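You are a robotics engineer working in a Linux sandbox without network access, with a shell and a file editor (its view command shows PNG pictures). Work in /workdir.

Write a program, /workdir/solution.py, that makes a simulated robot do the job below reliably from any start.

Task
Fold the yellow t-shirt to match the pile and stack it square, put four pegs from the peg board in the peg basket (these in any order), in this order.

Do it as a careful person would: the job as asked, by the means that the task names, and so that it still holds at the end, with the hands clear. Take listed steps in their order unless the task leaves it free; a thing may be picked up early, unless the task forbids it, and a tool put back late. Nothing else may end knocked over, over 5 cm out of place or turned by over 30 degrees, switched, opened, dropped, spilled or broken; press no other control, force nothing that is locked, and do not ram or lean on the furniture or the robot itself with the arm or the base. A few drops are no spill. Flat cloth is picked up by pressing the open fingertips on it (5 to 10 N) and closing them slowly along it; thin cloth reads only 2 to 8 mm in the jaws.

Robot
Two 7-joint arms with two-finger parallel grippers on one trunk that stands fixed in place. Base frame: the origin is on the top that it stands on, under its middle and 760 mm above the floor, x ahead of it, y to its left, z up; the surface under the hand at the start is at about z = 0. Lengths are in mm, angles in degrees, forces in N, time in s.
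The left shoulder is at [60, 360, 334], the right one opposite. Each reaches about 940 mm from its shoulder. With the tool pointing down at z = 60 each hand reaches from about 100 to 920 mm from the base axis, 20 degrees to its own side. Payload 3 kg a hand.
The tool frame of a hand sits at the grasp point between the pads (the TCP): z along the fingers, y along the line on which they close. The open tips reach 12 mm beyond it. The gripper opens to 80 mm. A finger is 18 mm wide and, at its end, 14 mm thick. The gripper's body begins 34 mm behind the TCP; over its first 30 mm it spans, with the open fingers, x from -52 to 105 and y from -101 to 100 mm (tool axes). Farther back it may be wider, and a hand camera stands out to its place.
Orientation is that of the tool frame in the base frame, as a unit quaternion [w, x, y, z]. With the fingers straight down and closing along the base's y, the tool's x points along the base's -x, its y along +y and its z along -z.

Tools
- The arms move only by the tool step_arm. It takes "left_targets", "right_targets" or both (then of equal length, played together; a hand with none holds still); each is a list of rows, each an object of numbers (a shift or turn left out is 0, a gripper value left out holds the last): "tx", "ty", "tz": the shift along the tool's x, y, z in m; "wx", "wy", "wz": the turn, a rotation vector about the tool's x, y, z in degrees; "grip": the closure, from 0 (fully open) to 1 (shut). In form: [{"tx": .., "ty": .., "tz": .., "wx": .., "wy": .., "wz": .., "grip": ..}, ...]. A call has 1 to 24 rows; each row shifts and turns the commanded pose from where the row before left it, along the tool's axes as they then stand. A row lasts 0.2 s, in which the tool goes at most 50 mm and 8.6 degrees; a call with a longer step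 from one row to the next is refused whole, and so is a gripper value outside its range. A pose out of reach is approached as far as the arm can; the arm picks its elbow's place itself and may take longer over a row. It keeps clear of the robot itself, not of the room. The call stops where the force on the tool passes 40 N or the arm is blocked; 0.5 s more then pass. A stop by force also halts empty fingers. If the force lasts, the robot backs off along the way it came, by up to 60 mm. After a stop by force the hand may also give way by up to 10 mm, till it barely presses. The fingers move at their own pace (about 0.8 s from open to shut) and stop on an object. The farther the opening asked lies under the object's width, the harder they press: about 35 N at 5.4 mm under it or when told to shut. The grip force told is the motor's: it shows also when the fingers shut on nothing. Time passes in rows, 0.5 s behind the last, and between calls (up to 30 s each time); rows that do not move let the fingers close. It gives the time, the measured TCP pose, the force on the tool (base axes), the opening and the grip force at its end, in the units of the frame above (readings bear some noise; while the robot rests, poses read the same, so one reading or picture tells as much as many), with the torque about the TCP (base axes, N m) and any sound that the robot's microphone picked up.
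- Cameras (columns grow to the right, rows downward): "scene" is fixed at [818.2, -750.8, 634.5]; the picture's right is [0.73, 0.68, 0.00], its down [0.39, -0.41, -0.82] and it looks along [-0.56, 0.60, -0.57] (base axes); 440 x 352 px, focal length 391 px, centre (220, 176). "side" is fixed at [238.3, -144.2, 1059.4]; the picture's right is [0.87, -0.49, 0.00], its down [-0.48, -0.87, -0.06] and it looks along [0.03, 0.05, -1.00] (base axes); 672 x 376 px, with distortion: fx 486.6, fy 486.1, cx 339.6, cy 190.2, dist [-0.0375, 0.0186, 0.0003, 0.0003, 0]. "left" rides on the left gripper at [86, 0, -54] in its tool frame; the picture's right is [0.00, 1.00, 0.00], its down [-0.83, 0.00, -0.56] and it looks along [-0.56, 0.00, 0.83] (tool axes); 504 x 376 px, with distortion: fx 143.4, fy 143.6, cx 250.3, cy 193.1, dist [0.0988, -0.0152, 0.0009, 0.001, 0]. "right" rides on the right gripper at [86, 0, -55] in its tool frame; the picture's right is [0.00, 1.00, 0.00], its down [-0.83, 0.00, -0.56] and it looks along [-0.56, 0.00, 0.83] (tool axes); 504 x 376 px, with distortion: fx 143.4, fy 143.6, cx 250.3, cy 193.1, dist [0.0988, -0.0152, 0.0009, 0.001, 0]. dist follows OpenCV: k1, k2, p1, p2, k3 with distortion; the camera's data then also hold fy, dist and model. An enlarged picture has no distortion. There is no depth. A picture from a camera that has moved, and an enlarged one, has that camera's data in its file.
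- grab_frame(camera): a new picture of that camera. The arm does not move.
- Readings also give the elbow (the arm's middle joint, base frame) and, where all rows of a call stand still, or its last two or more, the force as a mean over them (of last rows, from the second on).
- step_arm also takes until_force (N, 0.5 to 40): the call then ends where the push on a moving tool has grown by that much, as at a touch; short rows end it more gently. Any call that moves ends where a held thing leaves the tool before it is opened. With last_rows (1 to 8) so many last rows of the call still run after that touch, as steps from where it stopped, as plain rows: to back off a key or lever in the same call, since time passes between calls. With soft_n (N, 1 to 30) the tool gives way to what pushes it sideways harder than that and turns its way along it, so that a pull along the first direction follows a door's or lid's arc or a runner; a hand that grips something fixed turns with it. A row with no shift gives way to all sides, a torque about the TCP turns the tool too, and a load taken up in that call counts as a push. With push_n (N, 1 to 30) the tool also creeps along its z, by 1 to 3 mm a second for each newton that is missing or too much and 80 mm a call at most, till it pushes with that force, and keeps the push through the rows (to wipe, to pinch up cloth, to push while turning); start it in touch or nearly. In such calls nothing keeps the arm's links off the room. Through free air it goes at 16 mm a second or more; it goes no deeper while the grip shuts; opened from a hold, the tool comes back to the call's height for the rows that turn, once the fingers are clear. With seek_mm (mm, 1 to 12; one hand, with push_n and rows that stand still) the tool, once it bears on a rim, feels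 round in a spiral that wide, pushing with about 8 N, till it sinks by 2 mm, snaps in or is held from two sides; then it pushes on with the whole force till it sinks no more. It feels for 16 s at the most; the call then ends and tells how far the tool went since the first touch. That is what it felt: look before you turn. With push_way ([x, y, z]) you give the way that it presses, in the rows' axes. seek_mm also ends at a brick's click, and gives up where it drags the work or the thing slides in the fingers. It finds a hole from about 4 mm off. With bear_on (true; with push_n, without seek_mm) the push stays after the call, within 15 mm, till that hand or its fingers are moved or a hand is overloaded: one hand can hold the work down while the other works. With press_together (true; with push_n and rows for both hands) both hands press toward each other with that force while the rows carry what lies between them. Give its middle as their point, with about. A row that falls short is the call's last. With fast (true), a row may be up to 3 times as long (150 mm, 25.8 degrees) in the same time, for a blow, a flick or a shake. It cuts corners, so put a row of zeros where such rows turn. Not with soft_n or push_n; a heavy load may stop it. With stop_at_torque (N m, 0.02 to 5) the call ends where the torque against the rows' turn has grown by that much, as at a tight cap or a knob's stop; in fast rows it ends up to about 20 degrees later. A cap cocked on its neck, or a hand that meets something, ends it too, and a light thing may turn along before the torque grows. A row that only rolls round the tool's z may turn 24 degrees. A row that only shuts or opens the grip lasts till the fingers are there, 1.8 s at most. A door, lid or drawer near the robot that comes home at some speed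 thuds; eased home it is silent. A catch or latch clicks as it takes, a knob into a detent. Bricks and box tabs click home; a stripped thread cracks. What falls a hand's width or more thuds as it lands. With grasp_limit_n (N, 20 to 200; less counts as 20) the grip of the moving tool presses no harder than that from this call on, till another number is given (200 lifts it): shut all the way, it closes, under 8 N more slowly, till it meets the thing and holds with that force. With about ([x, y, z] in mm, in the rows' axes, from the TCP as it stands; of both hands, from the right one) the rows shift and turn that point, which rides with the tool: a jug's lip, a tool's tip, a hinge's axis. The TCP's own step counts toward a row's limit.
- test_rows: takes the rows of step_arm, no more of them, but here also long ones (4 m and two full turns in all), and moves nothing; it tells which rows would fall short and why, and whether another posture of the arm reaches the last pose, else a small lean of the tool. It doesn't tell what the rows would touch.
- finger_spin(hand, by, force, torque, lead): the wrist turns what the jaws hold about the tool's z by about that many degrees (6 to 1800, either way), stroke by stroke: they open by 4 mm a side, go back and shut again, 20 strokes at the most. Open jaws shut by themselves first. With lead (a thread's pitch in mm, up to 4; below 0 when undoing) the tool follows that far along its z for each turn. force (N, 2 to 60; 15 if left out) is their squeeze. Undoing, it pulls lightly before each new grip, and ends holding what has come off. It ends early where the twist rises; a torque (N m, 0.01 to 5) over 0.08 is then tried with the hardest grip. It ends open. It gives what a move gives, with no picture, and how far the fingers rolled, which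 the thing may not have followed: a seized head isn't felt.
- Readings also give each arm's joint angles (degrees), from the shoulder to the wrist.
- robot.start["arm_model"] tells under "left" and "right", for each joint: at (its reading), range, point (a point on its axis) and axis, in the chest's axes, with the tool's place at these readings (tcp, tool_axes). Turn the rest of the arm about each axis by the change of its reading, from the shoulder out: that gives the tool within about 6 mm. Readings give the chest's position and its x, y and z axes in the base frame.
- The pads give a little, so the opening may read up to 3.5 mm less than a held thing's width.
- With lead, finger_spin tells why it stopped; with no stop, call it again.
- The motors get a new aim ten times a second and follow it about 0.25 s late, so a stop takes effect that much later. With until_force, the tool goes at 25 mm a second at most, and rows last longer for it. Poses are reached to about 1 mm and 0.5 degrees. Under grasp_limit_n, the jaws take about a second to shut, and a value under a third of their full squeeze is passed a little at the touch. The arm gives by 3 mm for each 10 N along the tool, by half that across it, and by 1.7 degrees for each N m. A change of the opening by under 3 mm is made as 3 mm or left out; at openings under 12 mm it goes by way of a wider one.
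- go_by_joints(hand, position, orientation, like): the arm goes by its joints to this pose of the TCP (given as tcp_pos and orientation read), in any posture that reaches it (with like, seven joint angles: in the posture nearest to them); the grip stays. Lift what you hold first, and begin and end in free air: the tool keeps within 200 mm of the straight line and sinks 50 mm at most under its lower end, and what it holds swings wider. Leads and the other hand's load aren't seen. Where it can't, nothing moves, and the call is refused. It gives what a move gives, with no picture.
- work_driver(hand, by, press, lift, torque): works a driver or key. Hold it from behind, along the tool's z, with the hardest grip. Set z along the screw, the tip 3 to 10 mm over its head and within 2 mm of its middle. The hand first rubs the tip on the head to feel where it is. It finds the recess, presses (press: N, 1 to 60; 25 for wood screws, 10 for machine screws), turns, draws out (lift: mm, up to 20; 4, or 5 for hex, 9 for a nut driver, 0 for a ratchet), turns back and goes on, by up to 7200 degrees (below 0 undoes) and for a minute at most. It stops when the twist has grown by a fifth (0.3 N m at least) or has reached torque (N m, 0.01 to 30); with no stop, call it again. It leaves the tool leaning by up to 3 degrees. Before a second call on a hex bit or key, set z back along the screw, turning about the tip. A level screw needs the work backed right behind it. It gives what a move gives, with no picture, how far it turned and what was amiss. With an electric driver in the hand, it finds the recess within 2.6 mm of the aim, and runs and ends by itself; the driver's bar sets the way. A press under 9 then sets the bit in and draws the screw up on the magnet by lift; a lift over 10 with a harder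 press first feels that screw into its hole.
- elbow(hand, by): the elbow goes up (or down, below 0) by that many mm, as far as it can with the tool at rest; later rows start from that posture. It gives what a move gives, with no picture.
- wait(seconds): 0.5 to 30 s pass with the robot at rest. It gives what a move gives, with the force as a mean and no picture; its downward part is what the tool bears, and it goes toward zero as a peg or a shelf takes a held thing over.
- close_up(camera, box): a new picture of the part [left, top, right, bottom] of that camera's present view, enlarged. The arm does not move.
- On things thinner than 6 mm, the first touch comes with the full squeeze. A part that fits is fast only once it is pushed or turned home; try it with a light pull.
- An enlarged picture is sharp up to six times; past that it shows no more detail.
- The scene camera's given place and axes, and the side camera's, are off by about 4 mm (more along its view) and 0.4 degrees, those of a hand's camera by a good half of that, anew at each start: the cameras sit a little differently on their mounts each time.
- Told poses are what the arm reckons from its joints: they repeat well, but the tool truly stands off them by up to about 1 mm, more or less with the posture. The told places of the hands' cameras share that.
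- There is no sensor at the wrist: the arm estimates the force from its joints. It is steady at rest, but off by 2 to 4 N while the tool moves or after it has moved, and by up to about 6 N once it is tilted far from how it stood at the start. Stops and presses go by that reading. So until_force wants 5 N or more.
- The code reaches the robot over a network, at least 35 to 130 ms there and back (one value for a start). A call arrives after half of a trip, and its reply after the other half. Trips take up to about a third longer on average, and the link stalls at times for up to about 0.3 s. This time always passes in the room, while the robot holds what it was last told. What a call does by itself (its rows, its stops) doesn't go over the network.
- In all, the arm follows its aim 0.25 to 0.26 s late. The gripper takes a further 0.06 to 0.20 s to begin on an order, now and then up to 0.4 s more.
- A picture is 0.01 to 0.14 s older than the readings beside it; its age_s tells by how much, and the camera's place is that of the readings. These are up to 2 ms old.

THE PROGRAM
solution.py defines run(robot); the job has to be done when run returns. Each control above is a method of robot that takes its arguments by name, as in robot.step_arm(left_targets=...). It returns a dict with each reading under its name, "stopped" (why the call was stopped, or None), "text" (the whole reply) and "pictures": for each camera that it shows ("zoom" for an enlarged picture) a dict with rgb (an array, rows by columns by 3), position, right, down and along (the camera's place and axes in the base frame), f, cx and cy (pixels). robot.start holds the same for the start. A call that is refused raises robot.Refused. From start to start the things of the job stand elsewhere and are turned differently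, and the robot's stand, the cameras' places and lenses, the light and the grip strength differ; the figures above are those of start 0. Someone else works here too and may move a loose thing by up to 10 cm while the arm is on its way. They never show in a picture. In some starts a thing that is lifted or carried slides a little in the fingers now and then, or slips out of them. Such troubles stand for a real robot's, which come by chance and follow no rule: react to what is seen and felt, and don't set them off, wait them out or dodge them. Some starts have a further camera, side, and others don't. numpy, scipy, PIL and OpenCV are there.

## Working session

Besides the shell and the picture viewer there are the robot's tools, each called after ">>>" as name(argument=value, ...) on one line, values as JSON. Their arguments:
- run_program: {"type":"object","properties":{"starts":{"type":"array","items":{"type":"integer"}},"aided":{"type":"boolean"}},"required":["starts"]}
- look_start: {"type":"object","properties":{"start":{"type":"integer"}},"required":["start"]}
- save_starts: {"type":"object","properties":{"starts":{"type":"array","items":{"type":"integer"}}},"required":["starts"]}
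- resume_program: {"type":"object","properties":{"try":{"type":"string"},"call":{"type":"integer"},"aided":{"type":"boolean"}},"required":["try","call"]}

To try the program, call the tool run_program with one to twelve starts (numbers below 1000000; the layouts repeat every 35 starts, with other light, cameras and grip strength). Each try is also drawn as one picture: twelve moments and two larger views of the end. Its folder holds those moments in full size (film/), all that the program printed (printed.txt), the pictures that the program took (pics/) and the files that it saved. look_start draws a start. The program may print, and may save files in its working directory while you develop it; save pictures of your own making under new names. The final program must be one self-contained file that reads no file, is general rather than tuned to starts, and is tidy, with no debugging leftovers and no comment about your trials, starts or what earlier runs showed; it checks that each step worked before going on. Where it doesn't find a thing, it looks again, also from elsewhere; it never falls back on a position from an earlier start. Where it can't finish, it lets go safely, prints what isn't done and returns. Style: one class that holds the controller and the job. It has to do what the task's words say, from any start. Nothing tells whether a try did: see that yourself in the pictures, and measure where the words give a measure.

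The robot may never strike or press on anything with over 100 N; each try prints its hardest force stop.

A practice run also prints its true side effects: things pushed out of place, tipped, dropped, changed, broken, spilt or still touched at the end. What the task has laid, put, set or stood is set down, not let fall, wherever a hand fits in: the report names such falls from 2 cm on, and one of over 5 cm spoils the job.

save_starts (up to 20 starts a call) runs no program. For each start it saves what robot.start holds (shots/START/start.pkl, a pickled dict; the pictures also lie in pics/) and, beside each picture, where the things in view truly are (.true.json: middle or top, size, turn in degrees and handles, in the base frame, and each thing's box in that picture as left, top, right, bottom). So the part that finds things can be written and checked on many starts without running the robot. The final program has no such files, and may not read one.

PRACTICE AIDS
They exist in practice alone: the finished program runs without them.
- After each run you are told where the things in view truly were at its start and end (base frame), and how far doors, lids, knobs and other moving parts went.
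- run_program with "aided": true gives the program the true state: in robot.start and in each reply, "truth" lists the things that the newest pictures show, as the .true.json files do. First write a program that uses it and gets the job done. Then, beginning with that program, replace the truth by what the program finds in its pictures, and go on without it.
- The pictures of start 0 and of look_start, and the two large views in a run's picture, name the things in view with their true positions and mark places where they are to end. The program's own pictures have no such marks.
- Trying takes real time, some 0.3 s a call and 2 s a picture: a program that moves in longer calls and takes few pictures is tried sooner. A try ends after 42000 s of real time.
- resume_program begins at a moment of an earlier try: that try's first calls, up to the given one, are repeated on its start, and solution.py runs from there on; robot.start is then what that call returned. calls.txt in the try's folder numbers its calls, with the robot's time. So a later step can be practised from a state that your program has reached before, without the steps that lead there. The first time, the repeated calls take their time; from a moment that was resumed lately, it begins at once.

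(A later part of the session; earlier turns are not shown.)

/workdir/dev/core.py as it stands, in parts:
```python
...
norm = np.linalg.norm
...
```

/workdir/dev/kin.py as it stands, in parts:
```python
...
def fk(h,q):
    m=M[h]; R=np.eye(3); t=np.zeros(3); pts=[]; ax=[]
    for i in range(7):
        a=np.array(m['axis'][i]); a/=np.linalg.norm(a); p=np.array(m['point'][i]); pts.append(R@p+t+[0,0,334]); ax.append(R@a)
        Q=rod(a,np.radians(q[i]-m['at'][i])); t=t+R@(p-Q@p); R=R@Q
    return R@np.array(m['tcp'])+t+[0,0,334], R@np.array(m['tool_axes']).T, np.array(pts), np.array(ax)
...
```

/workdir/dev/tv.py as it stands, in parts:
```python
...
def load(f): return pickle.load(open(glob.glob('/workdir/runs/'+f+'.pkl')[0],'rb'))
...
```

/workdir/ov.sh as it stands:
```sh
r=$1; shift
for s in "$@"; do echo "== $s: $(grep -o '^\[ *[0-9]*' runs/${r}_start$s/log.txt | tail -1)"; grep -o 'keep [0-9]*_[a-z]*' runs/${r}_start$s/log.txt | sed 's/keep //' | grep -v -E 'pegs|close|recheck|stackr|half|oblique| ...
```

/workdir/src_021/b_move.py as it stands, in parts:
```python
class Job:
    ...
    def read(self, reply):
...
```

>>> run_program(starts=[0,18,24,33,1,10,25,31,5,8,32,2], aided=true)

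```text
start 0: the program ran to its end; ended at 414 s after 229 calls; force stops 0; side effects: none; picture: runs/021_start0/film.png
truly, at the start (base frame, mm): yellow t-shirt middle [336.0, 53.0, 30.0], its own corners (two of the hem, then the upper outer ends) [[265.0, 45.0, 2.0], [320.0, 51.0, 1.0], [372.0, -49.0, 1.0], [276.0, 128.0, 1.0]], the middle of its top edge [423.0, 26.0, 4.0], 20% lying open; peg middle [274.0, -243.0, 18.0], turned 88.0 degrees; peg basket top [488.0, -311.0, 5.0], turned 89.0 degrees; peg middle [320.0, -246.0, 18.0], turned 83.0 degrees; peg middle [366.0, -249.0, 18.0], turned 90.0 degrees; peg middle [228.0, -240.0, 18.0], turned 81.0 degrees; peg basket middle [488.0, -311.0, 25.0], turned 89.0 degrees; peg board middle [297.0, -245.0, 5.0], turned 86.0 degrees
truly, at the end (base frame, mm): yellow t-shirt middle [380.0, 382.0, 66.0], its own corners (two of the hem, then the upper outer ends) [[297.0, 368.0, 63.0], [297.0, 412.0, 59.0], [333.0, 441.0, 82.0], [333.0, 362.0, 69.0]], the middle of its top edge [268.0, 409.0, 53.0], 26% lying open; peg middle [506.0, -314.0, 13.0], turned 89.0 degrees; peg basket top [489.0, -311.0, 5.0], turned 89.0 degrees; peg middle [467.0, -310.0, 13.0], turned 90.0 degrees; peg middle [489.0, -289.0, 29.0], turned -3.0 degrees; peg middle [488.0, -328.0, 29.0], turned -2.0 degrees; folded blue t-shirt middle [347.0, 385.0, 41.0], turned 81.0 degrees; folded white t-shirt middle [347.0, 396.0, 20.0], turned 80.0 degrees; linen board middle [347.0, 387.0, 5.0], turned 81.0 degrees; peg basket middle [489.0, -311.0, 25.0], turned 89.0 degrees; peg board middle [297.0, -245.0, 5.0], turned 86.0 degrees
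truly, parts that move: wooden tea box lid turns from 0 (shut) to 105 (open) degrees: -0 at the start, -0 to -0 on the way, -0 at the end
pegs 4

start 18: the program ran to its end; ended at 414 s after 229 calls; force stops 0; side effects: none; picture: runs/021_start18/film.png
truly, at the start (base frame, mm): yellow t-shirt middle [368.0, -72.0, 30.0], its own corners (two of the hem, then the upper outer ends) [[439.0, -65.0, 2.0], [384.0, -71.0, 1.0], [332.0, 29.0, 1.0], [428.0, -148.0, 1.0]], the middle of its top edge [281.0, -46.0, 4.0], 20% lying open; peg middle [318.0, -367.0, 18.0], turned 85.0 degrees; peg basket top [536.0, -387.0, 5.0], turned 89.0 degrees; peg middle [247.0, -355.0, 17.0], turned -119.0 degrees; peg middle [409.0, -377.0, 18.0], turned 87.0 degrees; peg middle [364.0, -372.0, 18.0], turned 80.0 degrees; peg basket middle [536.0, -387.0, 25.0], turned 89.0 degrees; peg board middle [341.0, -369.0, 5.0], turned 83.0 degrees
truly, at the end (base frame, mm): yellow t-shirt middle [401.0, 329.0, 66.0], its own corners (two of the hem, then the upper outer ends) [[340.0, 286.0, 58.0], [390.0, 369.0, 64.0], [374.0, 430.0, 72.0], [311.0, 288.0, 61.0]], the middle of its top edge [277.0, 370.0, 35.0], 32% lying open; peg middle [560.0, -390.0, 13.0], turned 89.0 degrees; peg basket top [539.0, -388.0, 5.0], turned 89.0 degrees; peg middle [518.0, -390.0, 13.0], turned 90.0 degrees; peg middle [539.0, -368.0, 29.0], turned 0.0 degrees; peg middle [538.0, -408.0, 29.0], turned 180.0 degrees; folded blue t-shirt middle [387.0, 327.0, 41.0], turned 76.0 degrees; folded white t-shirt middle [387.0, 335.0, 20.0], turned 75.0 degrees; peg board middle [341.0, -369.0, 5.0], turned 83.0 degrees; linen board middle [387.0, 329.0, 5.0], turned 76.0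 degrees; peg basket middle [539.0, -388.0, 25.0], turned 89.0 degrees; wooden tea box lid middle [250.0, 614.0, 71.0], turned to -0.0 degrees (shut 0.0, open 105.0); wooden tea box middle [250.0, 615.0, 34.0], turned 0.0 degrees
truly, parts that move: wooden tea box lid turns from 0 (shut) to 105 (open) degrees: -0 at the start, -0 to -0 on the way, -0 at the end
pegs 4

start 24: the program ran to its end; ended at 468 s after 263 calls; force stops 0; side effects: none; picture: runs/021_start24/film.png
truly, at the start (base frame, mm): yellow t-shirt middle [318.0, -22.0, 30.0], its own corners (two of the hem, then the upper outer ends) [[389.0, -15.0, 2.0], [334.0, -21.0, 1.0], [282.0, 79.0, 1.0], [378.0, -98.0, 1.0]], the middle of its top edge [231.0, 4.0, 4.0], 20% lying open; peg middle [218.0, -322.0, 18.0], turned -72.0 degrees; peg basket top [489.0, -353.0, 5.0], turned 83.0 degrees; peg middle [370.0, -338.0, 18.0], turned 98.0 degrees; peg middle [278.0, -344.0, 18.0], turned 96.0 degrees; peg middle [324.0, -341.0, 18.0], turned 91.0 degrees; peg basket middle [489.0, -353.0, 25.0], turned 83.0 degrees; peg board middle [301.0, -343.0, 5.0], turned 94.0 degrees
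truly, at the end (base frame, mm): yellow t-shirt middle [385.0, 357.0, 66.0], its own corners (two of the hem, then the upper outer ends) [[351.0, 261.0, 60.0], [328.0, 370.0, 58.0], [279.0, 371.0, 65.0], [366.0, 280.0, 70.0]], the middle of its top edge [272.0, 295.0, 53.0], 30% lying open; peg middle [507.0, -358.0, 13.0], turned 84.0 degrees; peg basket top [490.0, -353.0, 5.0], turned 84.0 degrees; peg middle [466.0, -349.0, 13.0], turned 84.0 degrees; peg middle [484.0, -370.0, 29.0], turned -8.0 degrees; peg middle [487.0, -330.0, 29.0], turned 173.0 degrees; folded blue t-shirt middle [369.0, 343.0, 41.0], turned 121.0 degrees; folded white t-shirt middle [366.0, 350.0, 20.0], turned 120.0 degrees; linen board middle [367.0, 345.0, 5.0], turned 120.0 degrees; peg basket middle [490.0, -353.0, 25.0], turned 84.0 degrees; peg board middle [301.0, -343.0, 5.0], turned 94.0 degrees; wooden tea box lid middle [200.0, 664.0, 71.0], turned to -0.0 degrees (shut 0.0, open 105.0)
truly, parts that move: wooden tea box lid turns from 0 (shut) to 105 (open) degrees: -0 at the start, -0 to -0 on the way, -0 at the end
pegs 4

start 33: the program ran to its end; ended at 546 s after 275 calls; force stops 0; side effects: none; picture: runs/021_start33/film.png
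truly, at the start (base frame, mm): yellow t-shirt middle [376.0, -44.0, 30.0], its own corners (two of the hem, then the upper outer ends) [[392.0, -7.0, 1.0], [395.0, -59.0, 1.0], [396.0, -157.0, 1.0], [317.0, -4.0, 1.0]], the middle of its top edge [390.0, -63.0, 46.0], 20% lying open; peg middle [308.0, -391.0, 18.0], turned 101.0 degrees; peg basket top [529.0, -421.0, 5.0], turned 84.0 degrees; peg middle [254.0, -437.0, 18.0], turned 79.0 degrees; peg middle [399.0, -377.0, 18.0], turned 103.0 degrees; peg middle [353.0, -384.0, 18.0], turned 96.0 degrees; peg board middle [330.0, -388.0, 5.0], turned 99.0 degrees; peg basket middle [529.0, -421.0, 25.0], turned 84.0 degrees
truly, at the end (base frame, mm): yellow t-shirt middle [453.0, 299.0, 65.0], its own corners (two of the hem, then the upper outer ends) [[381.0, 239.0, 57.0], [426.0, 338.0, 59.0], [373.0, 323.0, 56.0], [372.0, 265.0, 58.0]], the middle of its top edge [327.0, 331.0, 53.0], 31% lying open; peg middle [546.0, -427.0, 13.0], turned 84.0 degrees; peg basket top [531.0, -422.0, 5.0], turned 84.0 degrees; peg middle [508.0, -423.0, 13.0], turned 83.0 degrees; peg middle [530.0, -402.0, 29.0], turned -7.0 degrees; peg middle [459.0, -162.0, 8.0], turned 77.0 degrees; folded blue t-shirt middle [431.0, 307.0, 41.0], turned 78.0 degrees; folded white t-shirt middle [431.0, 316.0, 20.0], turned 77.0 degrees; peg board middle [330.0, -388.0, 5.0], turned 99.0 degrees; linen board middle [431.0, 309.0, 5.0], turned 77.0 degrees; peg basket middle [531.0, -422.0, 25.0], turned 84.0 degrees; wooden tea box lid middle [250.0, 614.0, 71.0], turned to -0.0 degrees (shut 0.0, open 105.0); wooden tea box middle [250.0, 615.0, 34.0], turned 0.0 degrees
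truly, parts that move: wooden tea box lid turns from 0 (shut) to 105 (open) degrees: -0 at the start, -0 to -0 on the way, -0 at the end
pegs 3

start 1: the program ran to its end; ended at 351 s after 202 calls; force stops 0; side effects: none; picture: runs/021_start1/film.png
truly, at the start (base frame, mm): yellow t-shirt middle [368.0, -72.0, 30.0], its own corners (two of the hem, then the upper outer ends) [[439.0, -65.0, 2.0], [384.0, -71.0, 1.0], [332.0, 29.0, 1.0], [428.0, -148.0, 1.0]], the middle of its top edge [281.0, -46.0, 4.0], 20% lying open; peg middle [328.0, -394.0, 18.0], turned 97.0 degrees; peg basket top [540.0, -424.0, 5.0], turned 80.0 degrees; peg middle [374.0, -390.0, 18.0], turned 92.0 degrees; peg middle [419.0, -386.0, 18.0], turned 99.0 degrees; peg middle [282.0, -398.0, 18.0], turned 90.0 degrees; peg board middle [351.0, -392.0, 5.0], turned 95.0 degrees; peg basket middle [540.0, -424.0, 25.0], turned 80.0 degrees
truly, at the end (base frame, mm): yellow t-shirt middle [444.0, 317.0, 63.0], its own corners (two of the hem, then the upper outer ends) [[350.0, 247.0, 57.0], [368.0, 345.0, 54.0], [364.0, 378.0, 66.0], [402.0, 258.0, 69.0]], the middle of its top edge [333.0, 295.0, 53.0], 26% lying open; peg middle [564.0, -432.0, 13.0], turned 80.0 degrees; peg basket top [542.0, -424.0, 5.0], turned 80.0 degrees; peg middle [527.0, -423.0, 13.0], turned 80.0 degrees; peg middle [544.0, -408.0, 29.0], turned -10.0 degrees; peg middle [541.0, -447.0, 29.0], turned -10.0 degrees; folded blue t-shirt middle [394.0, 300.0, 41.0], turned 105.0 degrees; folded white t-shirt middle [390.0, 300.0, 20.0], turned 104.0 degrees; peg board middle [351.0, -392.0, 5.0], turned 95.0 degrees; linen board middle [393.0, 303.0, 5.0], turned 104.0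 degrees; peg basket middle [542.0, -424.0, 25.0], turned 80.0 degrees; wooden tea box lid middle [250.0, 614.0, 71.0], turned to -0.0 degrees (shut 0.0, open 105.0); wooden tea box middle [250.0, 615.0, 34.0], turned 0.0 degrees
truly, parts that move: wooden tea box lid turns from 0 (shut) to 105 (open) degrees: -0 at the start, -0 to -0 on the way, -0 at the end
pegs 4

start 10: the program ran to its end; ended at 527 s after 276 calls; force stops 1, the hardest at 40 N; side effects: none; picture: runs/021_start10/film.png
truly, at the start (base frame, mm): yellow t-shirt middle [376.0, 56.0, 30.0], its own corners (two of the hem, then the upper outer ends) [[392.0, 93.0, 1.0], [395.0, 41.0, 1.0], [396.0, -57.0, 1.0], [317.0, 96.0, 1.0]], the middle of its top edge [390.0, 37.0, 46.0], 20% lying open; peg middle [323.0, -299.0, 18.0], turned 87.0 degrees; peg basket top [542.0, -275.0, 5.0], turned 79.0 degrees; peg middle [409.0, -267.0, 18.0], turned 85.0 degrees; peg middle [279.0, -383.0, 8.0], turned -3.0 degrees; peg middle [368.0, -303.0, 18.0], turned 82.0 degrees; peg board middle [345.0, -301.0, 5.0], turned 85.0 degrees; peg basket middle [542.0, -275.0, 25.0], turned 79.0 degrees
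truly, at the end (base frame, mm): yellow t-shirt middle [486.0, 368.0, 62.0], its own corners (two of the hem, then the upper outer ends) [[364.0, 360.0, 60.0], [443.0, 444.0, 64.0], [449.0, 372.0, 76.0], [408.0, 371.0, 64.0]], the middle of its top edge [397.0, 412.0, 55.0], 25% lying open; peg middle [563.0, -280.0, 13.0], turned 80.0 degrees; peg basket top [545.0, -275.0, 5.0], turned 80.0 degrees; peg middle [525.0, -270.0, 13.0], turned 80.0 degrees; peg middle [545.0, -257.0, 29.0], turned -12.0 degrees; peg middle [535.0, -294.0, 29.0], turned 168.0 degrees; folded blue t-shirt middle [428.0, 373.0, 41.0], turned 81.0 degrees; folded white t-shirt middle [428.0, 385.0, 20.0], turned 80.0 degrees; linen board middle [428.0, 375.0, 5.0], turned 81.0 degrees; peg board middle [346.0, -301.0, 5.0], turned 85.0 degrees; peg basket middle [545.0, -275.0, 25.0], turned 80.0 degrees; wooden tea box lid middle [250.0, 714.0, 71.0], turned to -0.0 degrees (shut 0.0, open 105.0)
truly, parts that move: wooden tea box lid turns from 0 (shut) to 105 (open) degrees: -0 at the start, -0 to -0 on the way, -0 at the end
pegs 4

start 25: the program ran to its end; ended at 391 s after 216 calls; force stops 0; side effects: none; picture: runs/021_start25/film.png
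truly, at the start (base frame, mm): yellow t-shirt middle [368.0, -72.0, 30.0], its own corners (two of the hem, then the upper outer ends) [[439.0, -65.0, 2.0], [384.0, -71.0, 1.0], [332.0, 29.0, 1.0], [428.0, -148.0, 1.0]], the middle of its top edge [281.0, -46.0, 4.0], 20% lying open; peg middle [244.0, -369.0, 18.0], turned 145.0 degrees; peg basket top [538.0, -414.0, 5.0], turned 102.0 degrees; peg middle [402.0, -351.0, 18.0], turned 99.0 degrees; peg middle [356.0, -354.0, 18.0], turned 92.0 degrees; peg middle [311.0, -358.0, 18.0], turned 97.0 degrees; peg basket middle [538.0, -414.0, 25.0], turned 102.0 degrees; peg board middle [334.0, -356.0, 5.0], turned 95.0 degrees; folded blue t-shirt middle [390.0, 309.0, 41.0], turned 96.0 degrees
truly, at the end (base frame, mm): yellow t-shirt middle [406.0, 317.0, 65.0], its own corners (two of the hem, then the upper outer ends) [[343.0, 241.0, 57.0], [353.0, 348.0, 57.0], [333.0, 356.0, 71.0], [385.0, 249.0, 78.0]], the middle of its top edge [275.0, 320.0, 52.0], 30% lying open; peg middle [560.0, -414.0, 13.0], turned 102.0 degrees; peg basket top [540.0, -415.0, 5.0], turned 102.0 degrees; peg middle [519.0, -423.0, 13.0], turned 102.0 degrees; peg middle [537.0, -394.0, 29.0], turned 13.0 degrees; peg middle [544.0, -434.0, 29.0], turned 12.0 degrees; folded blue t-shirt middle [390.0, 309.0, 41.0], turned 96.0 degrees; folded white t-shirt middle [386.0, 309.0, 20.0], turned 95.0 degrees; peg board middle [334.0, -356.0, 5.0], turned 95.0 degrees; linen board middle [390.0, 312.0, 5.0], turned 96.0 degrees; peg basket middle [540.0, -415.0, 25.0], turned 102.0 degrees; wooden tea box lid middle [250.0, 614.0, 71.0], turned to -0.0 degrees (shut 0.0, open 105.0); wooden tea box middle [250.0, 615.0, 34.0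], turned 0.0 degrees
truly, parts that move: wooden tea box lid turns from 0 (shut) to 105 (open) degrees: -0 at the start, -0 to -0 on the way, -0 at the end
pegs 4

start 31: the program ran to its end; ended at 612 s after 328 calls; force stops 0; side effects: none; picture: runs/021_start31/film.png
truly, at the start (base frame, mm): yellow t-shirt middle [328.0, -26.0, 30.0], its own corners (two of the hem, then the upper outer ends) [[312.0, -63.0, 1.0], [309.0, -11.0, 1.0], [308.0, 87.0, 1.0], [387.0, -66.0, 1.0]], the middle of its top edge [314.0, -7.0, 46.0], 20% lying open; peg middle [367.0, -361.0, 18.0], turned 81.0 degrees; peg basket top [496.0, -344.0, 5.0], turned 95.0 degrees; peg middle [323.0, -296.0, 18.0], turned 81.0 degrees; peg middle [277.0, -292.0, 18.0], turned 86.0 degrees; peg middle [231.0, -287.0, 18.0], turned 79.0 degrees; peg basket middle [496.0, -344.0, 25.0], turned 95.0 degrees; peg board middle [300.0, -294.0, 5.0], turned 84.0 degrees
truly, at the end (base frame, mm): yellow t-shirt middle [379.0, 359.0, 65.0], its own corners (two of the hem, then the upper outer ends) [[312.0, 324.0, 63.0], [329.0, 397.0, 62.0], [308.0, 414.0, 57.0], [344.0, 318.0, 70.0]], the middle of its top edge [251.0, 362.0, 54.0], 30% lying open; peg middle [517.0, -345.0, 13.0], turned 96.0 degrees; peg basket top [497.0, -343.0, 5.0], turned 95.0 degrees; peg middle [372.0, -72.0, 8.0], turned 82.0 degrees; peg middle [397.0, -38.0, 8.0], turned 87.0 degrees; peg middle [477.0, -353.0, 13.0], turned 96.0 degrees; folded blue t-shirt middle [363.0, 368.0, 41.0], turned 84.0 degrees; folded white t-shirt middle [362.0, 378.0, 20.0], turned 83.0 degrees; linen board middle [363.0, 370.0, 5.0], turned 83.0 degrees; peg basket middle [497.0, -343.0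, 25.0], turned 95.0 degrees; peg board middle [300.0, -294.0, 5.0], turned 84.0 degrees; wooden tea box lid middle [200.0, 664.0, 71.0], turned to -0.0 degrees (shut 0.0, open 105.0)
truly, parts that move: wooden tea box lid turns from 0 (shut) to 105 (open) degrees: -0 at the start, -0 to -0 on the way, -0 at the end
pegs 2

start 5: the program ran to its end; ended at 540 s after 279 calls; force stops 1, the hardest at 127 N; side effects: none; picture: runs/021_start5/film.png
truly, at the start (base frame, mm): yellow t-shirt middle [376.0, -44.0, 30.0], its own corners (two of the hem, then the upper outer ends) [[392.0, -7.0, 1.0], [395.0, -59.0, 1.0], [396.0, -157.0, 1.0], [317.0, -4.0, 1.0]], the middle of its top edge [390.0, -63.0, 46.0], 20% lying open; peg middle [355.0, -380.0, 18.0], turned 90.0 degrees; peg basket top [534.0, -352.0, 5.0], turned 89.0 degrees; peg middle [242.0, -381.0, 18.0], turned -171.0 degrees; peg middle [403.0, -332.0, 18.0], turned -107.0 degrees; peg middle [309.0, -382.0, 18.0], turned 95.0 degrees; peg basket middle [534.0, -352.0, 25.0], turned 89.0 degrees; peg board middle [332.0, -381.0, 5.0], turned 93.0 degrees
truly, at the end (base frame, mm): yellow t-shirt middle [493.0, 308.0, 60.0], its own corners (two of the hem, then the upper outer ends) [[403.0, 232.0, 63.0], [378.0, 304.0, 70.0], [436.0, 322.0, 68.0], [490.0, 232.0, 69.0]], the middle of its top edge [409.0, 280.0, 61.0], 23% lying open; peg middle [581.0, -352.0, 13.0], turned -88.0 degrees; peg basket top [536.0, -353.0, 5.0], turned 89.0 degrees; peg middle [513.0, -356.0, 13.0], turned 90.0 degrees; peg middle [537.0, -334.0, 29.0], turned 180.0 degrees; peg middle [532.0, -372.0, 29.0], turned -2.0 degrees; folded blue t-shirt middle [431.0, 279.0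, 41.0], turned 117.0 degrees; peg board middle [332.0, -381.0, 5.0], turned 92.0 degrees; folded white t-shirt middle [427.0, 286.0, 20.0], turned 116.0 degrees; peg basket middle [536.0, -353.0, 25.0], turned 89.0 degrees; linen board middle [429.0, 281.0, 5.0], turned 116.0 degrees; wooden tea box lid middle [250.0, 614.0, 71.0], turned to -0.0 degrees (shut 0.0, open 105.0); wooden tea box middle [250.0, 615.0, 34.0], turned 0.0 degrees
truly, parts that move: wooden tea box lid turns from 0 (shut) to 105 (open) degrees: -0 at the start, -0 to -0 on the way, -0 at the end
pegs 4

start 8: the program ran to its end; ended at 502 s after 262 calls; force stops 0; side effects: none; picture: runs/021_start8/film.png
truly, at the start (base frame, mm): yellow t-shirt middle [386.0, -47.0, 30.0], its own corners (two of the hem, then the upper outer ends) [[315.0, -55.0, 2.0], [370.0, -49.0, 1.0], [422.0, -149.0, 1.0], [326.0, 28.0, 1.0]], the middle of its top edge [473.0, -74.0, 4.0], 20% lying open; peg middle [316.0, -388.0, 18.0], turned 90.0 degrees; peg basket top [540.0, -375.0, 5.0], turned 100.0 degrees; peg middle [270.0, -386.0, 18.0], turned 83.0 degrees; peg middle [407.0, -391.0, 18.0], turned 92.0 degrees; peg middle [361.0, -389.0, 18.0], turned 85.0 degrees; peg board middle [338.0, -388.0, 5.0], turned 88.0 degrees; peg basket middle [540.0, -375.0, 25.0], turned 100.0 degrees
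truly, at the end (base frame, mm): yellow t-shirt middle [458.0, 322.0, 59.0], its own corners (two of the hem, then the upper outer ends) [[367.0, 294.0, 58.0], [379.0, 393.0, 59.0], [386.0, 312.0, 68.0], [435.0, 263.0, 78.0]], the middle of its top edge [360.0, 335.0, 55.0], 23% lying open; peg middle [563.0, -373.0, 13.0], turned 100.0 degrees; peg basket top [542.0, -375.0, 5.0], turned 100.0 degrees; peg middle [525.0, -379.0, 13.0], turned 102.0 degrees; peg middle [540.0, -356.0, 29.0], turned 10.0 degrees; peg middle [547.0, -393.0, 29.0], turned 10.0 degrees; folded blue t-shirt middle [382.0, 321.0, 41.0], turned 84.0 degrees; folded white t-shirt middle [381.0, 331.0, 20.0], turned 83.0 degrees; peg board middle [339.0, -388.0, 5.0], turned 88.0 degrees; linen board middle [382.0, 324.0, 5.0], turned 84.0 degrees; peg basket middle [542.0, -375.0, 25.0], turned 100.0 degrees; wooden tea box lid middle [250.0, 614.0, 71.0], turned to -0.0 degrees (shut 0.0, open 105.0); wooden tea box middle [250.0, 615.0, 34.0], turned 0.0 degrees
truly, parts that move: wooden tea box lid turns from 0 (shut) to 105 (open) degrees: -0 at the start, -0 to -0 on the way, -0 at the end
pegs 4

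start 32: the program ran to its end; ended at 364 s after 206 calls; force stops 0; side effects: none; picture: runs/021_start32/film.png
truly, at the start (base frame, mm): yellow t-shirt middle [368.0, 28.0, 30.0], its own corners (two of the hem, then the upper outer ends) [[439.0, 35.0, 2.0], [384.0, 29.0, 1.0], [332.0, 129.0, 1.0], [428.0, -48.0, 1.0]], the middle of its top edge [281.0, 54.0, 4.0], 20% lying open; peg middle [365.0, -242.0, 18.0], turned 89.0 degrees; peg basket top [542.0, -270.0, 5.0], turned 100.0 degrees; peg middle [273.0, -245.0, 18.0], turned 87.0 degrees; peg middle [424.0, -209.0, 18.0], turned 113.0 degrees; peg middle [319.0, -244.0, 18.0], turned 94.0 degrees; peg basket middle [542.0, -270.0, 25.0], turned 100.0 degrees; peg board middle [342.0, -243.0, 5.0], turned 92.0 degrees
truly, at the end (base frame, mm): yellow t-shirt middle [467.0, 373.0, 54.0], its own corners (two of the hem, then the upper outer ends) [[385.0, 322.0, 56.0], [413.0, 421.0, 57.0], [413.0, 474.0, 55.0], [459.0, 375.0, 75.0]], the middle of its top edge [359.0, 385.0, 53.0], 25% lying open; peg middle [567.0, -269.0, 13.0], turned 100.0 degrees; peg basket top [545.0, -270.0, 5.0], turned 100.0 degrees; peg middle [526.0, -275.0, 13.0], turned 100.0 degrees; peg middle [536.0, -251.0, 29.0], turned 11.0 degrees; peg middle [545.0, -291.0, 29.0], turned 10.0 degrees; folded blue t-shirt middle [383.0, 387.0, 41.0], turned 79.0 degrees; folded white t-shirt middle [383.0, 397.0, 20.0], turned 77.0 degrees; linen board middle [383.0, 389.0, 5.0], turned 78.0 degrees; peg board middle [342.0, -243.0, 5.0], turned 92.0 degrees; peg basket middle [545.0, -270.0, 25.0], turned 100.0 degrees; wooden tea box lid middle [250.0, 714.0, 71.0], turned to -0.0 degrees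 (shut 0.0, open 105.0)
truly, parts that move: wooden tea box lid turns from 0 (shut) to 105 (open) degrees: -0 at the start, -0 to -0 on the way, -0 at the end
pegs 4

start 2: the program ran to its end; ended at 466 s after 249 calls; force stops 1, the hardest at 49 N; side effects: none; picture: runs/021_start2/film.png
truly, at the start (base frame, mm): yellow t-shirt middle [386.0, -47.0, 30.0], its own corners (two of the hem, then the upper outer ends) [[315.0, -55.0, 2.0], [370.0, -49.0, 1.0], [422.0, -149.0, 1.0], [326.0, 28.0, 1.0]], the middle of its top edge [473.0, -74.0, 4.0], 20% lying open; peg middle [248.0, -344.0, 16.0], turned -82.0 degrees; peg basket top [553.0, -372.0, 5.0], turned 89.0 degrees; peg middle [314.0, -383.0, 18.0], turned 56.0 degrees; peg middle [322.0, -506.0, 8.0], turned 147.0 degrees; peg middle [351.0, -410.0, 18.0], turned 51.0 degrees; peg board middle [332.0, -396.0, 5.0], turned 54.0 degrees; peg basket middle [553.0, -372.0, 25.0], turned 89.0 degrees
truly, at the end (base frame, mm): yellow t-shirt middle [471.0, 310.0, 57.0], its own corners (two of the hem, then the upper outer ends) [[372.0, 282.0, 57.0], [388.0, 362.0, 57.0], [406.0, 332.0, 71.0], [419.0, 268.0, 62.0]], the middle of its top edge [376.0, 321.0, 54.0], 22% lying open; peg middle [572.0, -378.0, 13.0], turned 88.0 degrees; peg basket top [556.0, -380.0, 5.0], turned 89.0 degrees; peg middle [534.0, -378.0, 13.0], turned 90.0 degrees; peg middle [552.0, -359.0, 29.0], turned -179.0 degrees; peg middle [556.0, -400.0, 29.0], turned 178.0 degrees; folded blue t-shirt middle [391.0, 307.0, 41.0], turned 89.0 degrees; folded white t-shirt middle [389.0, 314.0, 20.0], turned 87.0 degrees; peg board middle [332.0, -396.0, 5.0], turned 54.0 degrees; linen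 board middle [391.0, 310.0, 5.0], turned 88.0 degrees; peg basket middle [556.0, -380.0, 25.0], turned 89.0 degrees; wooden tea box lid middle [250.0, 614.0, 71.0], turned to -0.0 degrees (shut 0.0, open 105.0); wooden tea box middle [250.0, 615.0, 34.0], turned 0.0 degrees
truly, parts that move: wooden tea box lid turns from 0 (shut) to 105 (open) degrees: -0 at the start, -0 to -0 on the way, -0 at the end
pegs 4
```

```bash
cd /workdir; bash ov.sh 021 0 18 24 33 1 10 25 31 5 8 32 2 | grep -v "  shape"; for s in 5 10 2; do echo "--- $s"; grep -n -B6 -A3 "the force on the tool" runs/021_start$s/log.txt | grep -B6 -A3 -E "(4[0-9]|[5-9][0-9]|1[0-9][0-9])(\.[0-9])? N" | cut -c1-330 | tail -24; done
```

```text
== 0: [3454
02_spread 03_hem 04_hem 05_flip 07_flip 09_strip 11_packet 15_stack 18_stack 21_stack 
    collar end [76.0, 82.0] [-108.0, -117.0]
    stack [12.8, -4.5] 3.0 [219.9, 168.8] edges 19.5 out [8.7, 5.8] red 2712.0 1.07
    RESULT True
    stack [12.8, -4.1] 3.0 [220.1, 169.0] edges 19.3 out [8.6, 6.4] red 2740.0 0.96
    RESULT2 100 -5.7
    stack [23.7, -3.4] 0.5 [209.1, 172.1] edges 31.8 out [9.3, 5.8] red 2996.0 3.4
    RESULT2 88 6.8
== 18: [3338
02_spread 03_spread 04_spread 05_hem 06_flip 08_flip 10_strip 12_packet 18_stack 21_stack 24_stack 
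    TROUBLE a hand cannot get to its place spread>hoist>pinch>travel
    collar end [106.0, 80.0] [-121.0, -125.0]
    collar end [98.0, 90.0] [-120.0, -114.0]
    stack [-4.0, 1.2] 0.5 [225.6, 187.7] edges 5.6 out [6.4, 10.8] red 2676.0 1.6
    RESULT True
    stack [-1.77, 1.63] 0.0 [229.7, 187.1] edges 4.6 out [6.1, 10.8] red 2756.0 1.83
    RESULT2 100 -4.2
    stack [6.0, 2.7] -0.5 [236.2, 185.4] edges 12.9 out [6.9, 14.9] red 2708.0 3.0
    RESULT2 88 -0.14
== 24: [3020
02_spread 03_hem 04_flip 06_flip 08_strip 10_packet 14_stack 17_stack 20_stack 
    collar end [78.0, 92.0] [-138.0, -120.0]
    stack [-2.3, -0.5] 5.5 [225.3, 176.1] edges 15.7 out [8.5, 11.7] red 2940.0 6.0
    RESULT True
    stack [1.48, -0.14] 5.0 [232.3, 175.9] edges 14.7 out [10.8, 12.3] red 2992.0 6.3
    RESULT2 100 -2.7
    stack [10.0, 1.8] 1.0 [237.1, 173.8] edges 18.0 out [9.0, 8.5] red 3000.0 6.1
    RESULT2 88 -6.5
    TROUBLE a hand cannot get to its place basket_pegs>take_peg>clear>travel
    TROUBLE a hand cannot get to its place basket_pegs>take_peg>clear>travel
    TROUBLE the peg is not where it was seen basket_pegs>take_peg
    TROUBLE a hand cannot get to its place basket_pegs>take_peg>clear>travel
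    TROUBLE a hand cannot get to its place basket_pegs>take_peg>clear>travel
    TROUBLE the peg is not where it was seen basket_pegs>take_peg
== 33: [4255
02_spread 03_spread 04_sleeves 05_hem 06_sleeves 07_hem 08_flip 11_flip 13_strip 15_packet 19_stack 22_stack 25_stack 
    collar end [90.0, 86.0] [-122.0, -109.0]
    stack [-4.3, -4.1] 1.5 [223.6, 182.6] edges 7.8 out [7.2, 6.3] red 2980.0 0.62
    RESULT True
    stack [2.5, -3.2] 2.0 [237.5, 181.6] edges 12.4 out [6.6, 7.7] red 2936.0 0.03
    RESULT2 100 -7.3
    stack [12.7, -1.4] 0.5 [240.2, 184.0] edges 21.6 out [8.6, 8.4] red 2936.0 0.54
    RESULT2 88 -3.4
    TROUBLE an arm fell short of its goal basket_pegs>take_peg>go>play
    TROUBLE the peg is not where it was seen basket_pegs>take_peg
    TROUBLE (right hand): the held thing left the tool basket_pegs>put_in_basket>go>play
== 1: [3159
02_spread 03_hem 04_flip 07_flip 09_strip 11_packet 17_stack 20_stack 23_stack 
    collar end [78.0, 94.0] [-113.0, -106.0]
    collar end [86.0, 88.0] [-108.0, -109.0]
    stack [-1.3, -2.6] 4.0 [218.3, 176.4] edges 14.2 out [9.7, 11.6] red 2532.0 8.4
    RESULT True
    stack [8.0, -2.7] 2.5 [228.0, 176.8] edges 13.7 out [8.6, 12.3] red 3016.0 9.5
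    RESULT2 94 -2.7
    stack [36.9, -1.8] -2.0 [194.1, 178.4] edges 55.0 out [8.9, 11.6] red 3032.0 6.2
    RESULT2 82 30.0
== 10: [4493
02_spread 03_spread 04_spread 05_spread 06_hem 07_hem 08_hem 09_flip 13_flip 17_strip 19_packet 25_stack 28_stack 31_stack 
    collar end [84.0, 110.0] [-94.0, -106.0]
    collar end [100.0, 100.0] [-105.0, -106.0]
    stack [-11.1, 0.3] -7.0 [208.6, 191.9] edges 31.2 out [10.1, 13.3] red 2264.0 6.9
    RESULT False
    stack [10.8, 0.9] -7.5 [213.1, 192.6] edges 29.8 out [11.6, 12.2] red 2908.0 8.8
    RESULT2 94 4.8
    RESULT2 82 inf
    TROUBLE an arm fell short of its goal basket_pegs>take_peg>go>play
== 25: [2800
02_spread 03_hem 04_flip 06_flip 08_strip 10_packet 14_stack 17_stack 20_stack 
    collar end [96.0, 88.0] [-122.0, -120.0]
    stack [-3.9, 9.2] -4.0 [225.3, 185.4] edges 17.5 out [8.4, 9.1] red 2824.0 2.7
    RESULT True
    stack [-1.3, 8.9] -5.0 [229.8, 185.8] edges 19.4 out [9.9, 9.2] red 2912.0 3.8
    RESULT2 94 -5.6
    stack [6.7, 7.7] -4.5 [234.9, 185.2] edges 19.1 out [6.8, 8.8] red 2740.0 6.2
    RESULT2 82 -5.9
    TROUBLE a hand cannot get to its place basket_pegs>take_peg>clear>travel
== 31: [4073
02_spread 03_spread 04_sleeves 05_hem 06_flip 08_flip 10_strip 12_packet 16_stack 19_stack 22_stack 
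    collar end [90.0, 86.0] [-124.0, -112.0]
    stack [-4.6, -6.3] 3.0 [226.2, 179.8] edges 14.5 out [8.4, 7.4] red 3020.0 1.65
    RESULT True
    stack [-1.3, -6.8] 3.5 [233.0, 179.5] edges 16.3 out [7.6, 6.9] red 2996.0 2.0
    RESULT2 94 -8.1
    stack [7.0, -7.5] 3.0 [234.6, 179.3] edges 16.8 out [3.9, 7.5] red 3080.0 2.5
    RESULT2 82 -7.5
    TROUBLE (left hand): the held thing left the tool basket_pegs>set_down>go>play
    TROUBLE the peg is not in the jaws basket_pegs>take_peg
    TROUBLE the peg is not in the jaws basket_pegs>take_peg
    TROUBLE the peg is not in the jaws basket_pegs>take_peg
    TROUBLE the peg is not in the jaws basket_pegs>take_peg
    TROUBLE the peg is not in the jaws basket_pegs>take_peg
    TROUBLE the peg is not in the jaws basket_pegs>take_peg
    TROUBLE the peg is not in the jaws basket_pegs>take_peg
== 5: [4303
02_spread 03_spread 04_sleeves 05_hem 06_hem 07_spread 08_sleeves 09_hem 10_flip 12_flip 14_strip 16_packet 20_stack 23_stack 26_stack 
    TROUBLE (right hand): the force on the tool passed its limit at 127 N  blaming>pinch>play
    TROUBLE the cloth is not caught turn>hoist>pinch
    collar end [88.0, 76.0] [-108.0, -114.0]
    stack [1.79, 1.86] -3.5 [215.0, 171.6] edges 14.8 out [9.3, 8.2] red 2884.0 3.3
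    RESULT True
    stack [27.1, 3.9] -3.5 [207.4, 169.5] edges 40.8 out [7.8, 10.9] red 2604.0 6.0
    RESULT2 88 15.8
    RESULT2 76 inf
    TROUBLE a hand cannot get to its place basket_pegs>take_peg>clear>travel
    TROUBLE a hand cannot get to its place basket_pegs>take_peg>clear>travel
== 8: [3639
02_spread 03_hem 04_hem 05_hem 06_flip 10_flip 12_strip 14_packet 18_stack 21_stack 24_stack 
    collar end [94.0, 84.0] [-106.0, -106.0]
    stack [-3.9, 4.6] 1.5 [224.1, 192.8] edges 11.9 out [10.2, 12.3] red 2908.0 6.7
    RESULT True
    stack [17.8, 11.4] -1.5 [215.8, 188.9] edges 24.4 out [10.2, 16.5] red 2900.0 5.1
    RESULT2 88 1.47
    RESULT2 76 inf
    TROUBLE the peg is not in the jaws basket_pegs>take_peg
    TROUBLE a hand cannot get to its place basket_pegs>take_peg>clear>travel
    TROUBLE the peg is not where it was seen basket_pegs>take_peg
== 32: [3213
02_spread 03_hem 04_flip 07_flip 11_strip 13_packet 17_stack 20_stack 23_stack 
    collar end [82.0, 68.0] [-118.0, -118.0]
    stack [-1.8, 2.5] 1.0 [224.9, 170.6] edges 11.2 out [7.6, 17.8] red 2980.0 2.7
    RESULT False
    stack [12.5, 0.9] 3.5 [232.9, 172.0] edges 22.0 out [8.5, 18.3] red 3176.0 4.2
    RESULT2 88 3.3
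    RESULT2 76 inf
== 2: [3492
02_spread 03_hem 04_hem 05_flip 08_flip 10_strip 12_packet 16_stack 19_stack 22_stack 
    collar end [84.0, 80.0] [-104.0, -111.0]
    stack [1.4, 2.2] 3.5 [221.8, 187.5] edges 10.6 out [11.9, 11.4] red 2944.0 12.5
    RESULT True
    stack [16.9, 4.4] 1.5 [213.1, 189.3] edges 24.9 out [11.7, 8.7] red 3128.0 11.6
    RESULT2 88 -0.14
    RESULT2 76 inf
    TROUBLE a hand cannot get to its place basket_pegs>take_peg>clear>travel
    TROUBLE a hand cannot get to its place basket_pegs>take_peg>clear>travel
    TROUBLE a hand cannot get to its place basket_pegs>take_peg>clear>travel
    TROUBLE the peg is not where it was seen basket_pegs>take_peg
--- 5
63-    pattern {'hem': [189.4, -2.5], 'way': -12.8, 'length': 429.8, 'width': 324.0, 'skew': -12, 'misfit': 2.4}
64-    keep 06_hem [[224.0, 151.0, 9.0], [172.0, -158.0, 13.0], [521.0, -242.0, 1.0], [561.0, 147.0, 12.0]] [613.0, -94.0, 2.0] 0.95 23.0
65-[1592|101.1] pinch 6 L 309 138 141 (-1 1 -1) F 1 2 -1 w30.0 g0 j-12/29 R 254 -152 140 (-1 -1 -0) F 2 -0 -0 w30.0 g0 j-21/59
66-[1595|102.4] pinch 3 L 228 139 72 (-0 -0 0) F 1 1 -0 w30.0 g0 j-1/37 R 174 -151 72 (-1 -1 -0) F 1 1 0 w30.0 g0 j-6/72
67-[1609|105.2] feel {'until_force': 5} 11 L 229 139 21 (-1 -0 1) F 1 0 -0 w30.0 g0 j13/9 R 174 -153 22 (0 0 0) F 1 0 -1 w30.0 g0 j16/43
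68-[1627|106.8] pinch {'push_n': 7} 5 L 228 139 16 (1 0 5) F 1 1 2 w9.8 g0 j15/5 R 171 -154 15 (3 2 6) F -0 1 1 w6.7 g0 j18/40
69:       stopped in row 5 (right hand): the force on the tool passed its limit at 127 N (the readings are from after the stop); the commanded pose is now the measured one []
70:    TROUBLE stopped in row 5 (right hand): the force on the tool passed its limit at 127 N (the readings are from after the stop); the commanded pose is now the measured one blaming>pinch>play
71-    TROUBLE the cloth is not caught open_out>shake>turn>hoist>pinch
72-[1647|108.0] recover 1 L 228 139 16 (0 0 -0) F 1 1 2 w36.0 g0 j15/5 R 171 -155 15 (-0 0 0) F -0 0 -1 w35.8 g0 j18/39
73-[1663|110.8] clear 8 L 341 -82 560 (-1 -0 0) F 2 2 1 w39.8 g0 j8/38 R 400 -399 340 (-0 -1 -0) F 0 1 -1 w39.6 g0 j-37/0
--- 10
345-    close [[0.27000001072883606, [281.9, -385.0], -3]] [[279.0, -383.0, 8.0], -3.0]
346-    keep 47_close
347-    plan 41.4 right [281.9, -385.0] -3.0 [-25.0, 1.3] 34.0 False
348-[4358|474.8] take_peg 1 R 362 -385 135 (-0 -0 0) F 0 -0 1 w33.5 g0 j-5/1
349-[4361|476.4] take_peg 5 R 282 -386 44 (-0 1 0) F 1 1 -0 w33.5 g0 j4/0
350-[4366|479.0] feel {'until_force': 5} 13 R 283 -385 25 (-1 -0 -11) F 2 0 5 w33.5 g0 j10/0
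351:       stopped in row 11 (right hand): the force on the tool passed its limit at 40 N (the readings are from after the stop); the commanded pose is now the measured one []
352-[4367|479.8] feel 1 R 282 -385 28 (0 0 0) F 1 1 0 w33.5 g0 j9/0
353-[4369|481.1] feel {'until_force': 5} 6 R 284 -385 25 (-2 -0 -11) F 2 1 2 w33.5 g0 j10/0
354:       stopped in row 4 (right hand): the force on the tool changed by as much as was asked; the commanded pose now lies on the row's line, as far along as the tool got []
--- 2
302-[3354|392.1] take_peg 1 R 324 -331 135 (-1 -0 -0) F -2 2 1 w61.2 g0 j-11/50
303-[3356|393.7] take_peg 5 R 243 -332 43 (0 1 1) F -2 0 1 w61.2 g0 j10/46
304-[3360|396.3] feel {'until_force': 5} 13 R 244 -332 25 (-0 1 -11) F -3 1 8 w61.2 g0 j16/42
305:       stopped in row 10 (right hand): the force on the tool changed by as much as was asked; the commanded pose now lies on the row's line, as far along as the tool got []
306-[3361|397.1] feel 1 R 244 -332 28 (0 -0 0) F -3 1 0 w61.2 g0 j15/43
307-[3363|398.1] feel {'until_force': 5} 6 R 243 -332 26 (-0 0 -12) F -2 1 0 w61.2 g0 j16/42
308:       stopped in row 3 (right hand): the force on the tool passed its limit at 49 N (the readings are from after the stop); the commanded pose is now the measured one []
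309-[3364|398.9] feel 1 R 243 -332 26 (0 0 0) F -3 2 0 w61.2 g0 j16/43
310-[3366|400.2] take_peg 1 R 243 -332 26 (-0 0 0) F -2 1 1 w14.8 g26 j16/43
311-[3368|401.2] take_peg 2 R 243 -332 77 (-0 0 -0) F -2 1 -0 w14.8 g26 j-2/57
```

```bash
cd /workdir; cat > tmp/t47.py <<'E'
import glob,re,ast,sys,numpy as np
sys.path.insert(0,'/workdir/dev')
from kin import fk
R=[]
for r in sorted(glob.glob('runs/0[12]*_start*')):
    try: L=open(r+'/log.txt').read().split('\n'); J={}
    except: continue
    try:
        for l in open(r+'/joints.txt'):
            t,rest=l.split(' ',1); a,b=rest.strip().split('] ['); J[round(float(t),1)]=(ast.literal_eval(a+']'),ast.literal_eval('['+b))
    except: continue
    prev=None
    for i,l in enumerate(L):
        m=re.match(r'\[ *\d+\| *([\d.]+)\] (\w+)',l)
        if not m: continue
        t=float(m[1])
        if "push_n" in l and m[2]=='pinch' and t in J:
            nxt=L[i+1]; f=re.search(r'row (\d+) \((\w+) hand\): the force on the tool passed its limit at (\d+)',nxt)
            for h,k in (('left','L'),('right','R')):
                g=re.search(k+r' (-?\d+) (-?\d+) (-?\d+) \((\S+) (\S+) (\S+)\) F (\S+) (\S+) (\S+) w([\d.]+)',l)
                if not g: continue
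                q=J[t][k=='R']; P,Q,_,_=fk(h,q); p=np.array([float(x) for x in g.groups()[:3]])
                rad=np.linalg.norm(p[:2]-(60,360 if k=='L' else -360))
                F=int(f[3]) if f and f[2]==h else 0
                R.append(dict(run=r[5:],t=t,h=k,p=p,rad=rad,q=np.array(q),pitch=np.degrees(np.arcsin(Q[2,0])),roll=np.degrees(np.arcsin(Q[2,1])),F=F,row=int(f[1]) if F else 0,w=float(g[10]),two=' L ' in l and ' R ' in l))
import pickle; pickle.dump(R,open('tmp/t47.pkl','wb'))
print(len(R))
for e in R:
    if e['F']: print(e['run'],e['t'],e['h'],e['p'],'rad %.0f pitch %.0f roll %.0f'%(e['rad'],e['pitch'],e['roll']),e['q'].round(),'F',e['F'],'row',e['row'],'w',e['w'],e['two'])
for lo,hi in ((0,3),(3,8),(8,12),(12,16),(16,20),(20,25),(25,50)):
    S=[e for e in R if lo<=abs(e['roll'])<hi]; T=[e for e in R if lo<=abs(e['pitch'])<hi]; print(lo,hi,'roll',len(S),sum(e['F']>0 for e in S),'pitch',len(T),sum(e['F']>0 for e in T))
for lo,hi in ((0,215),(215,240),(240,260),(260,280),(280,300),(300,330),(330,900)):
    S=[e for e in R if lo<=e['rad']<hi]; print('rad',lo,hi,len(S),sum(e['F']>0 for e in S))
E
python3 tmp/t47.py; python3 - <<'E'
import pickle
print(pickle.load(open('/workdir/shots/0/start.pkl','rb'))['arm_model']['right']['range'])
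E
```

```text
2075
013_start15 84.6 R [ 353. -208.   17.] rad 330 pitch 8 roll 0 [-16.  22.  32. 156. -70.  20.  -7.] F 54 row 5 w 2.5 True
015_start25 37.6 R [ 616. -262.   14.] rad 565 pitch 8 roll 0 [ 12.  36.  -2. 123. -18.  19. -98.] F 40 row 5 w 26.9 True
017_start21 92.8 R [ 278. -156.   15.] rad 299 pitch 8 roll -1 [ 12.  18.  19. 161. -66.  14.   9.] F 58 row 5 w 10.1 True
017_start21 95.8 R [ 278. -156.   15.] rad 299 pitch 8 roll -1 [ 13.  18.  19. 161. -67.  14.  10.] F 52 row 5 w 33.9 False
017_start9 132.6 L [154. 170.  17.] rad 212 pitch 23 roll 0 [ 19.  14.  34. 172.  -1.  19.  20.] F 49 row 5 w 3.0 True
018_start2 420.1 R [ 295. -197.   15.] rad 286 pitch 6 roll -0 [-12.  20.  31. 162. -78.  16.   8.] F 50 row 5 w 3.4 True
018_start21 74.1 R [ 220. -121.   15.] rad 288 pitch 8 roll 0 [ 25.  17.  19. 165. -37.   8.  40.] F 47 row 5 w 3.2 True
018_start9 115.5 R [ 184. -105.   13.] rad 284 pitch 5 roll 0 [ 42.  17.   8. 166. -46.   1.  59.] F 40 row 5 w 3.9 True
019_start21 46.0 R [ 613. -152.   14.] rad 591 pitch 8 roll 0 [ 23.  39.  -1. 113. -13.  31. -60.] F 52 row 5 w 23.5 False
019_start21 216.1 R [ 267. -120.   16.] rad 317 pitch 8 roll -0 [ 64.  17. -13. 163. -10.   7. -26.] F 47 row 5 w 3.5 True
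019_start4 56.3 L [174. 147.  16.] rad 242 pitch 19 roll 0 [ 22.  15.  30. 169.  -8.  16.  24.] F 54 row 5 w 3.2 True
019_start4 121.2 L [192. 149.  14.] rad 249 pitch 15 roll -0 [ 17.  16.  28. 169. -24.  12.  32.] F 47 row 4 w 38.0 False
019_start4 255.2 L [209. 151.  15.] rad 257 pitch 13 roll 0 [  6.  18.  32. 167. -44.  14.  43.] F 60 row 5 w 1.6 True
019_start5 83.5 R [ 288. -231.   18.] rad 262 pitch 18 roll -0 [ -9.  16.  32. 164. -71.  26.   2.] F 49 row 5 w 2.4 True
019_start9 230.4 L [181. 195.  18.] rad 205 pitch 26 roll 0 [ 33.  12.  16. 170.   6.  24.   7.] F 67 row 5 w 10.2 True
019_start9 234.7 L [180. 196.  16.] rad 203 pitch 27 roll 1 [ 35.  12.  15. 170.   4.  25.   9.] F 60 row 5 w 9.6 True
019_start9 238.3 L [177. 199.  18.] rad 199 pitch 28 roll 1 [ 34.  12.  15. 170.   5.  26.   8.] F 73 row 5 w 38.7 True
019_start9 704.0 L [202. 186.  18.] rad 225 pitch 21 roll 0 [ 20.  12.  24. 170.  -9.  20.  15.] F 51 row 5 w 2.1 True
021_start5 106.8 R [ 171. -154.   15.] rad 234 pitch 21 roll -0 [  5.  18.  40. 170. -17.  17.  36.] F 127 row 5 w 6.7 True
0 3 roll 2014 19 pitch 1415 0
3 8 roll 61 0 pitch 392 8
8 12 roll 0 0 pitch 151 1
12 16 roll 0 0 pitch 82 2
16 20 roll 0 0 pitch 19 2
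20 25 roll 0 0 pitch 12 3
25 50 roll 0 0 pitch 4 3
rad 0 215 5 4
rad 215 240 14 2
rad 240 260 64 3
rad 260 280 47 1
rad 280 300 64 5
rad 300 330 127 1
rad 330 900 1754 3
[[-164.0, 164.0], [-99.0, 99.0], [-164.0, 164.0], [6.0, 174.0], [-164.0, 164.0], [-33.0, 179.0], [-209.0, 119.0]]
```

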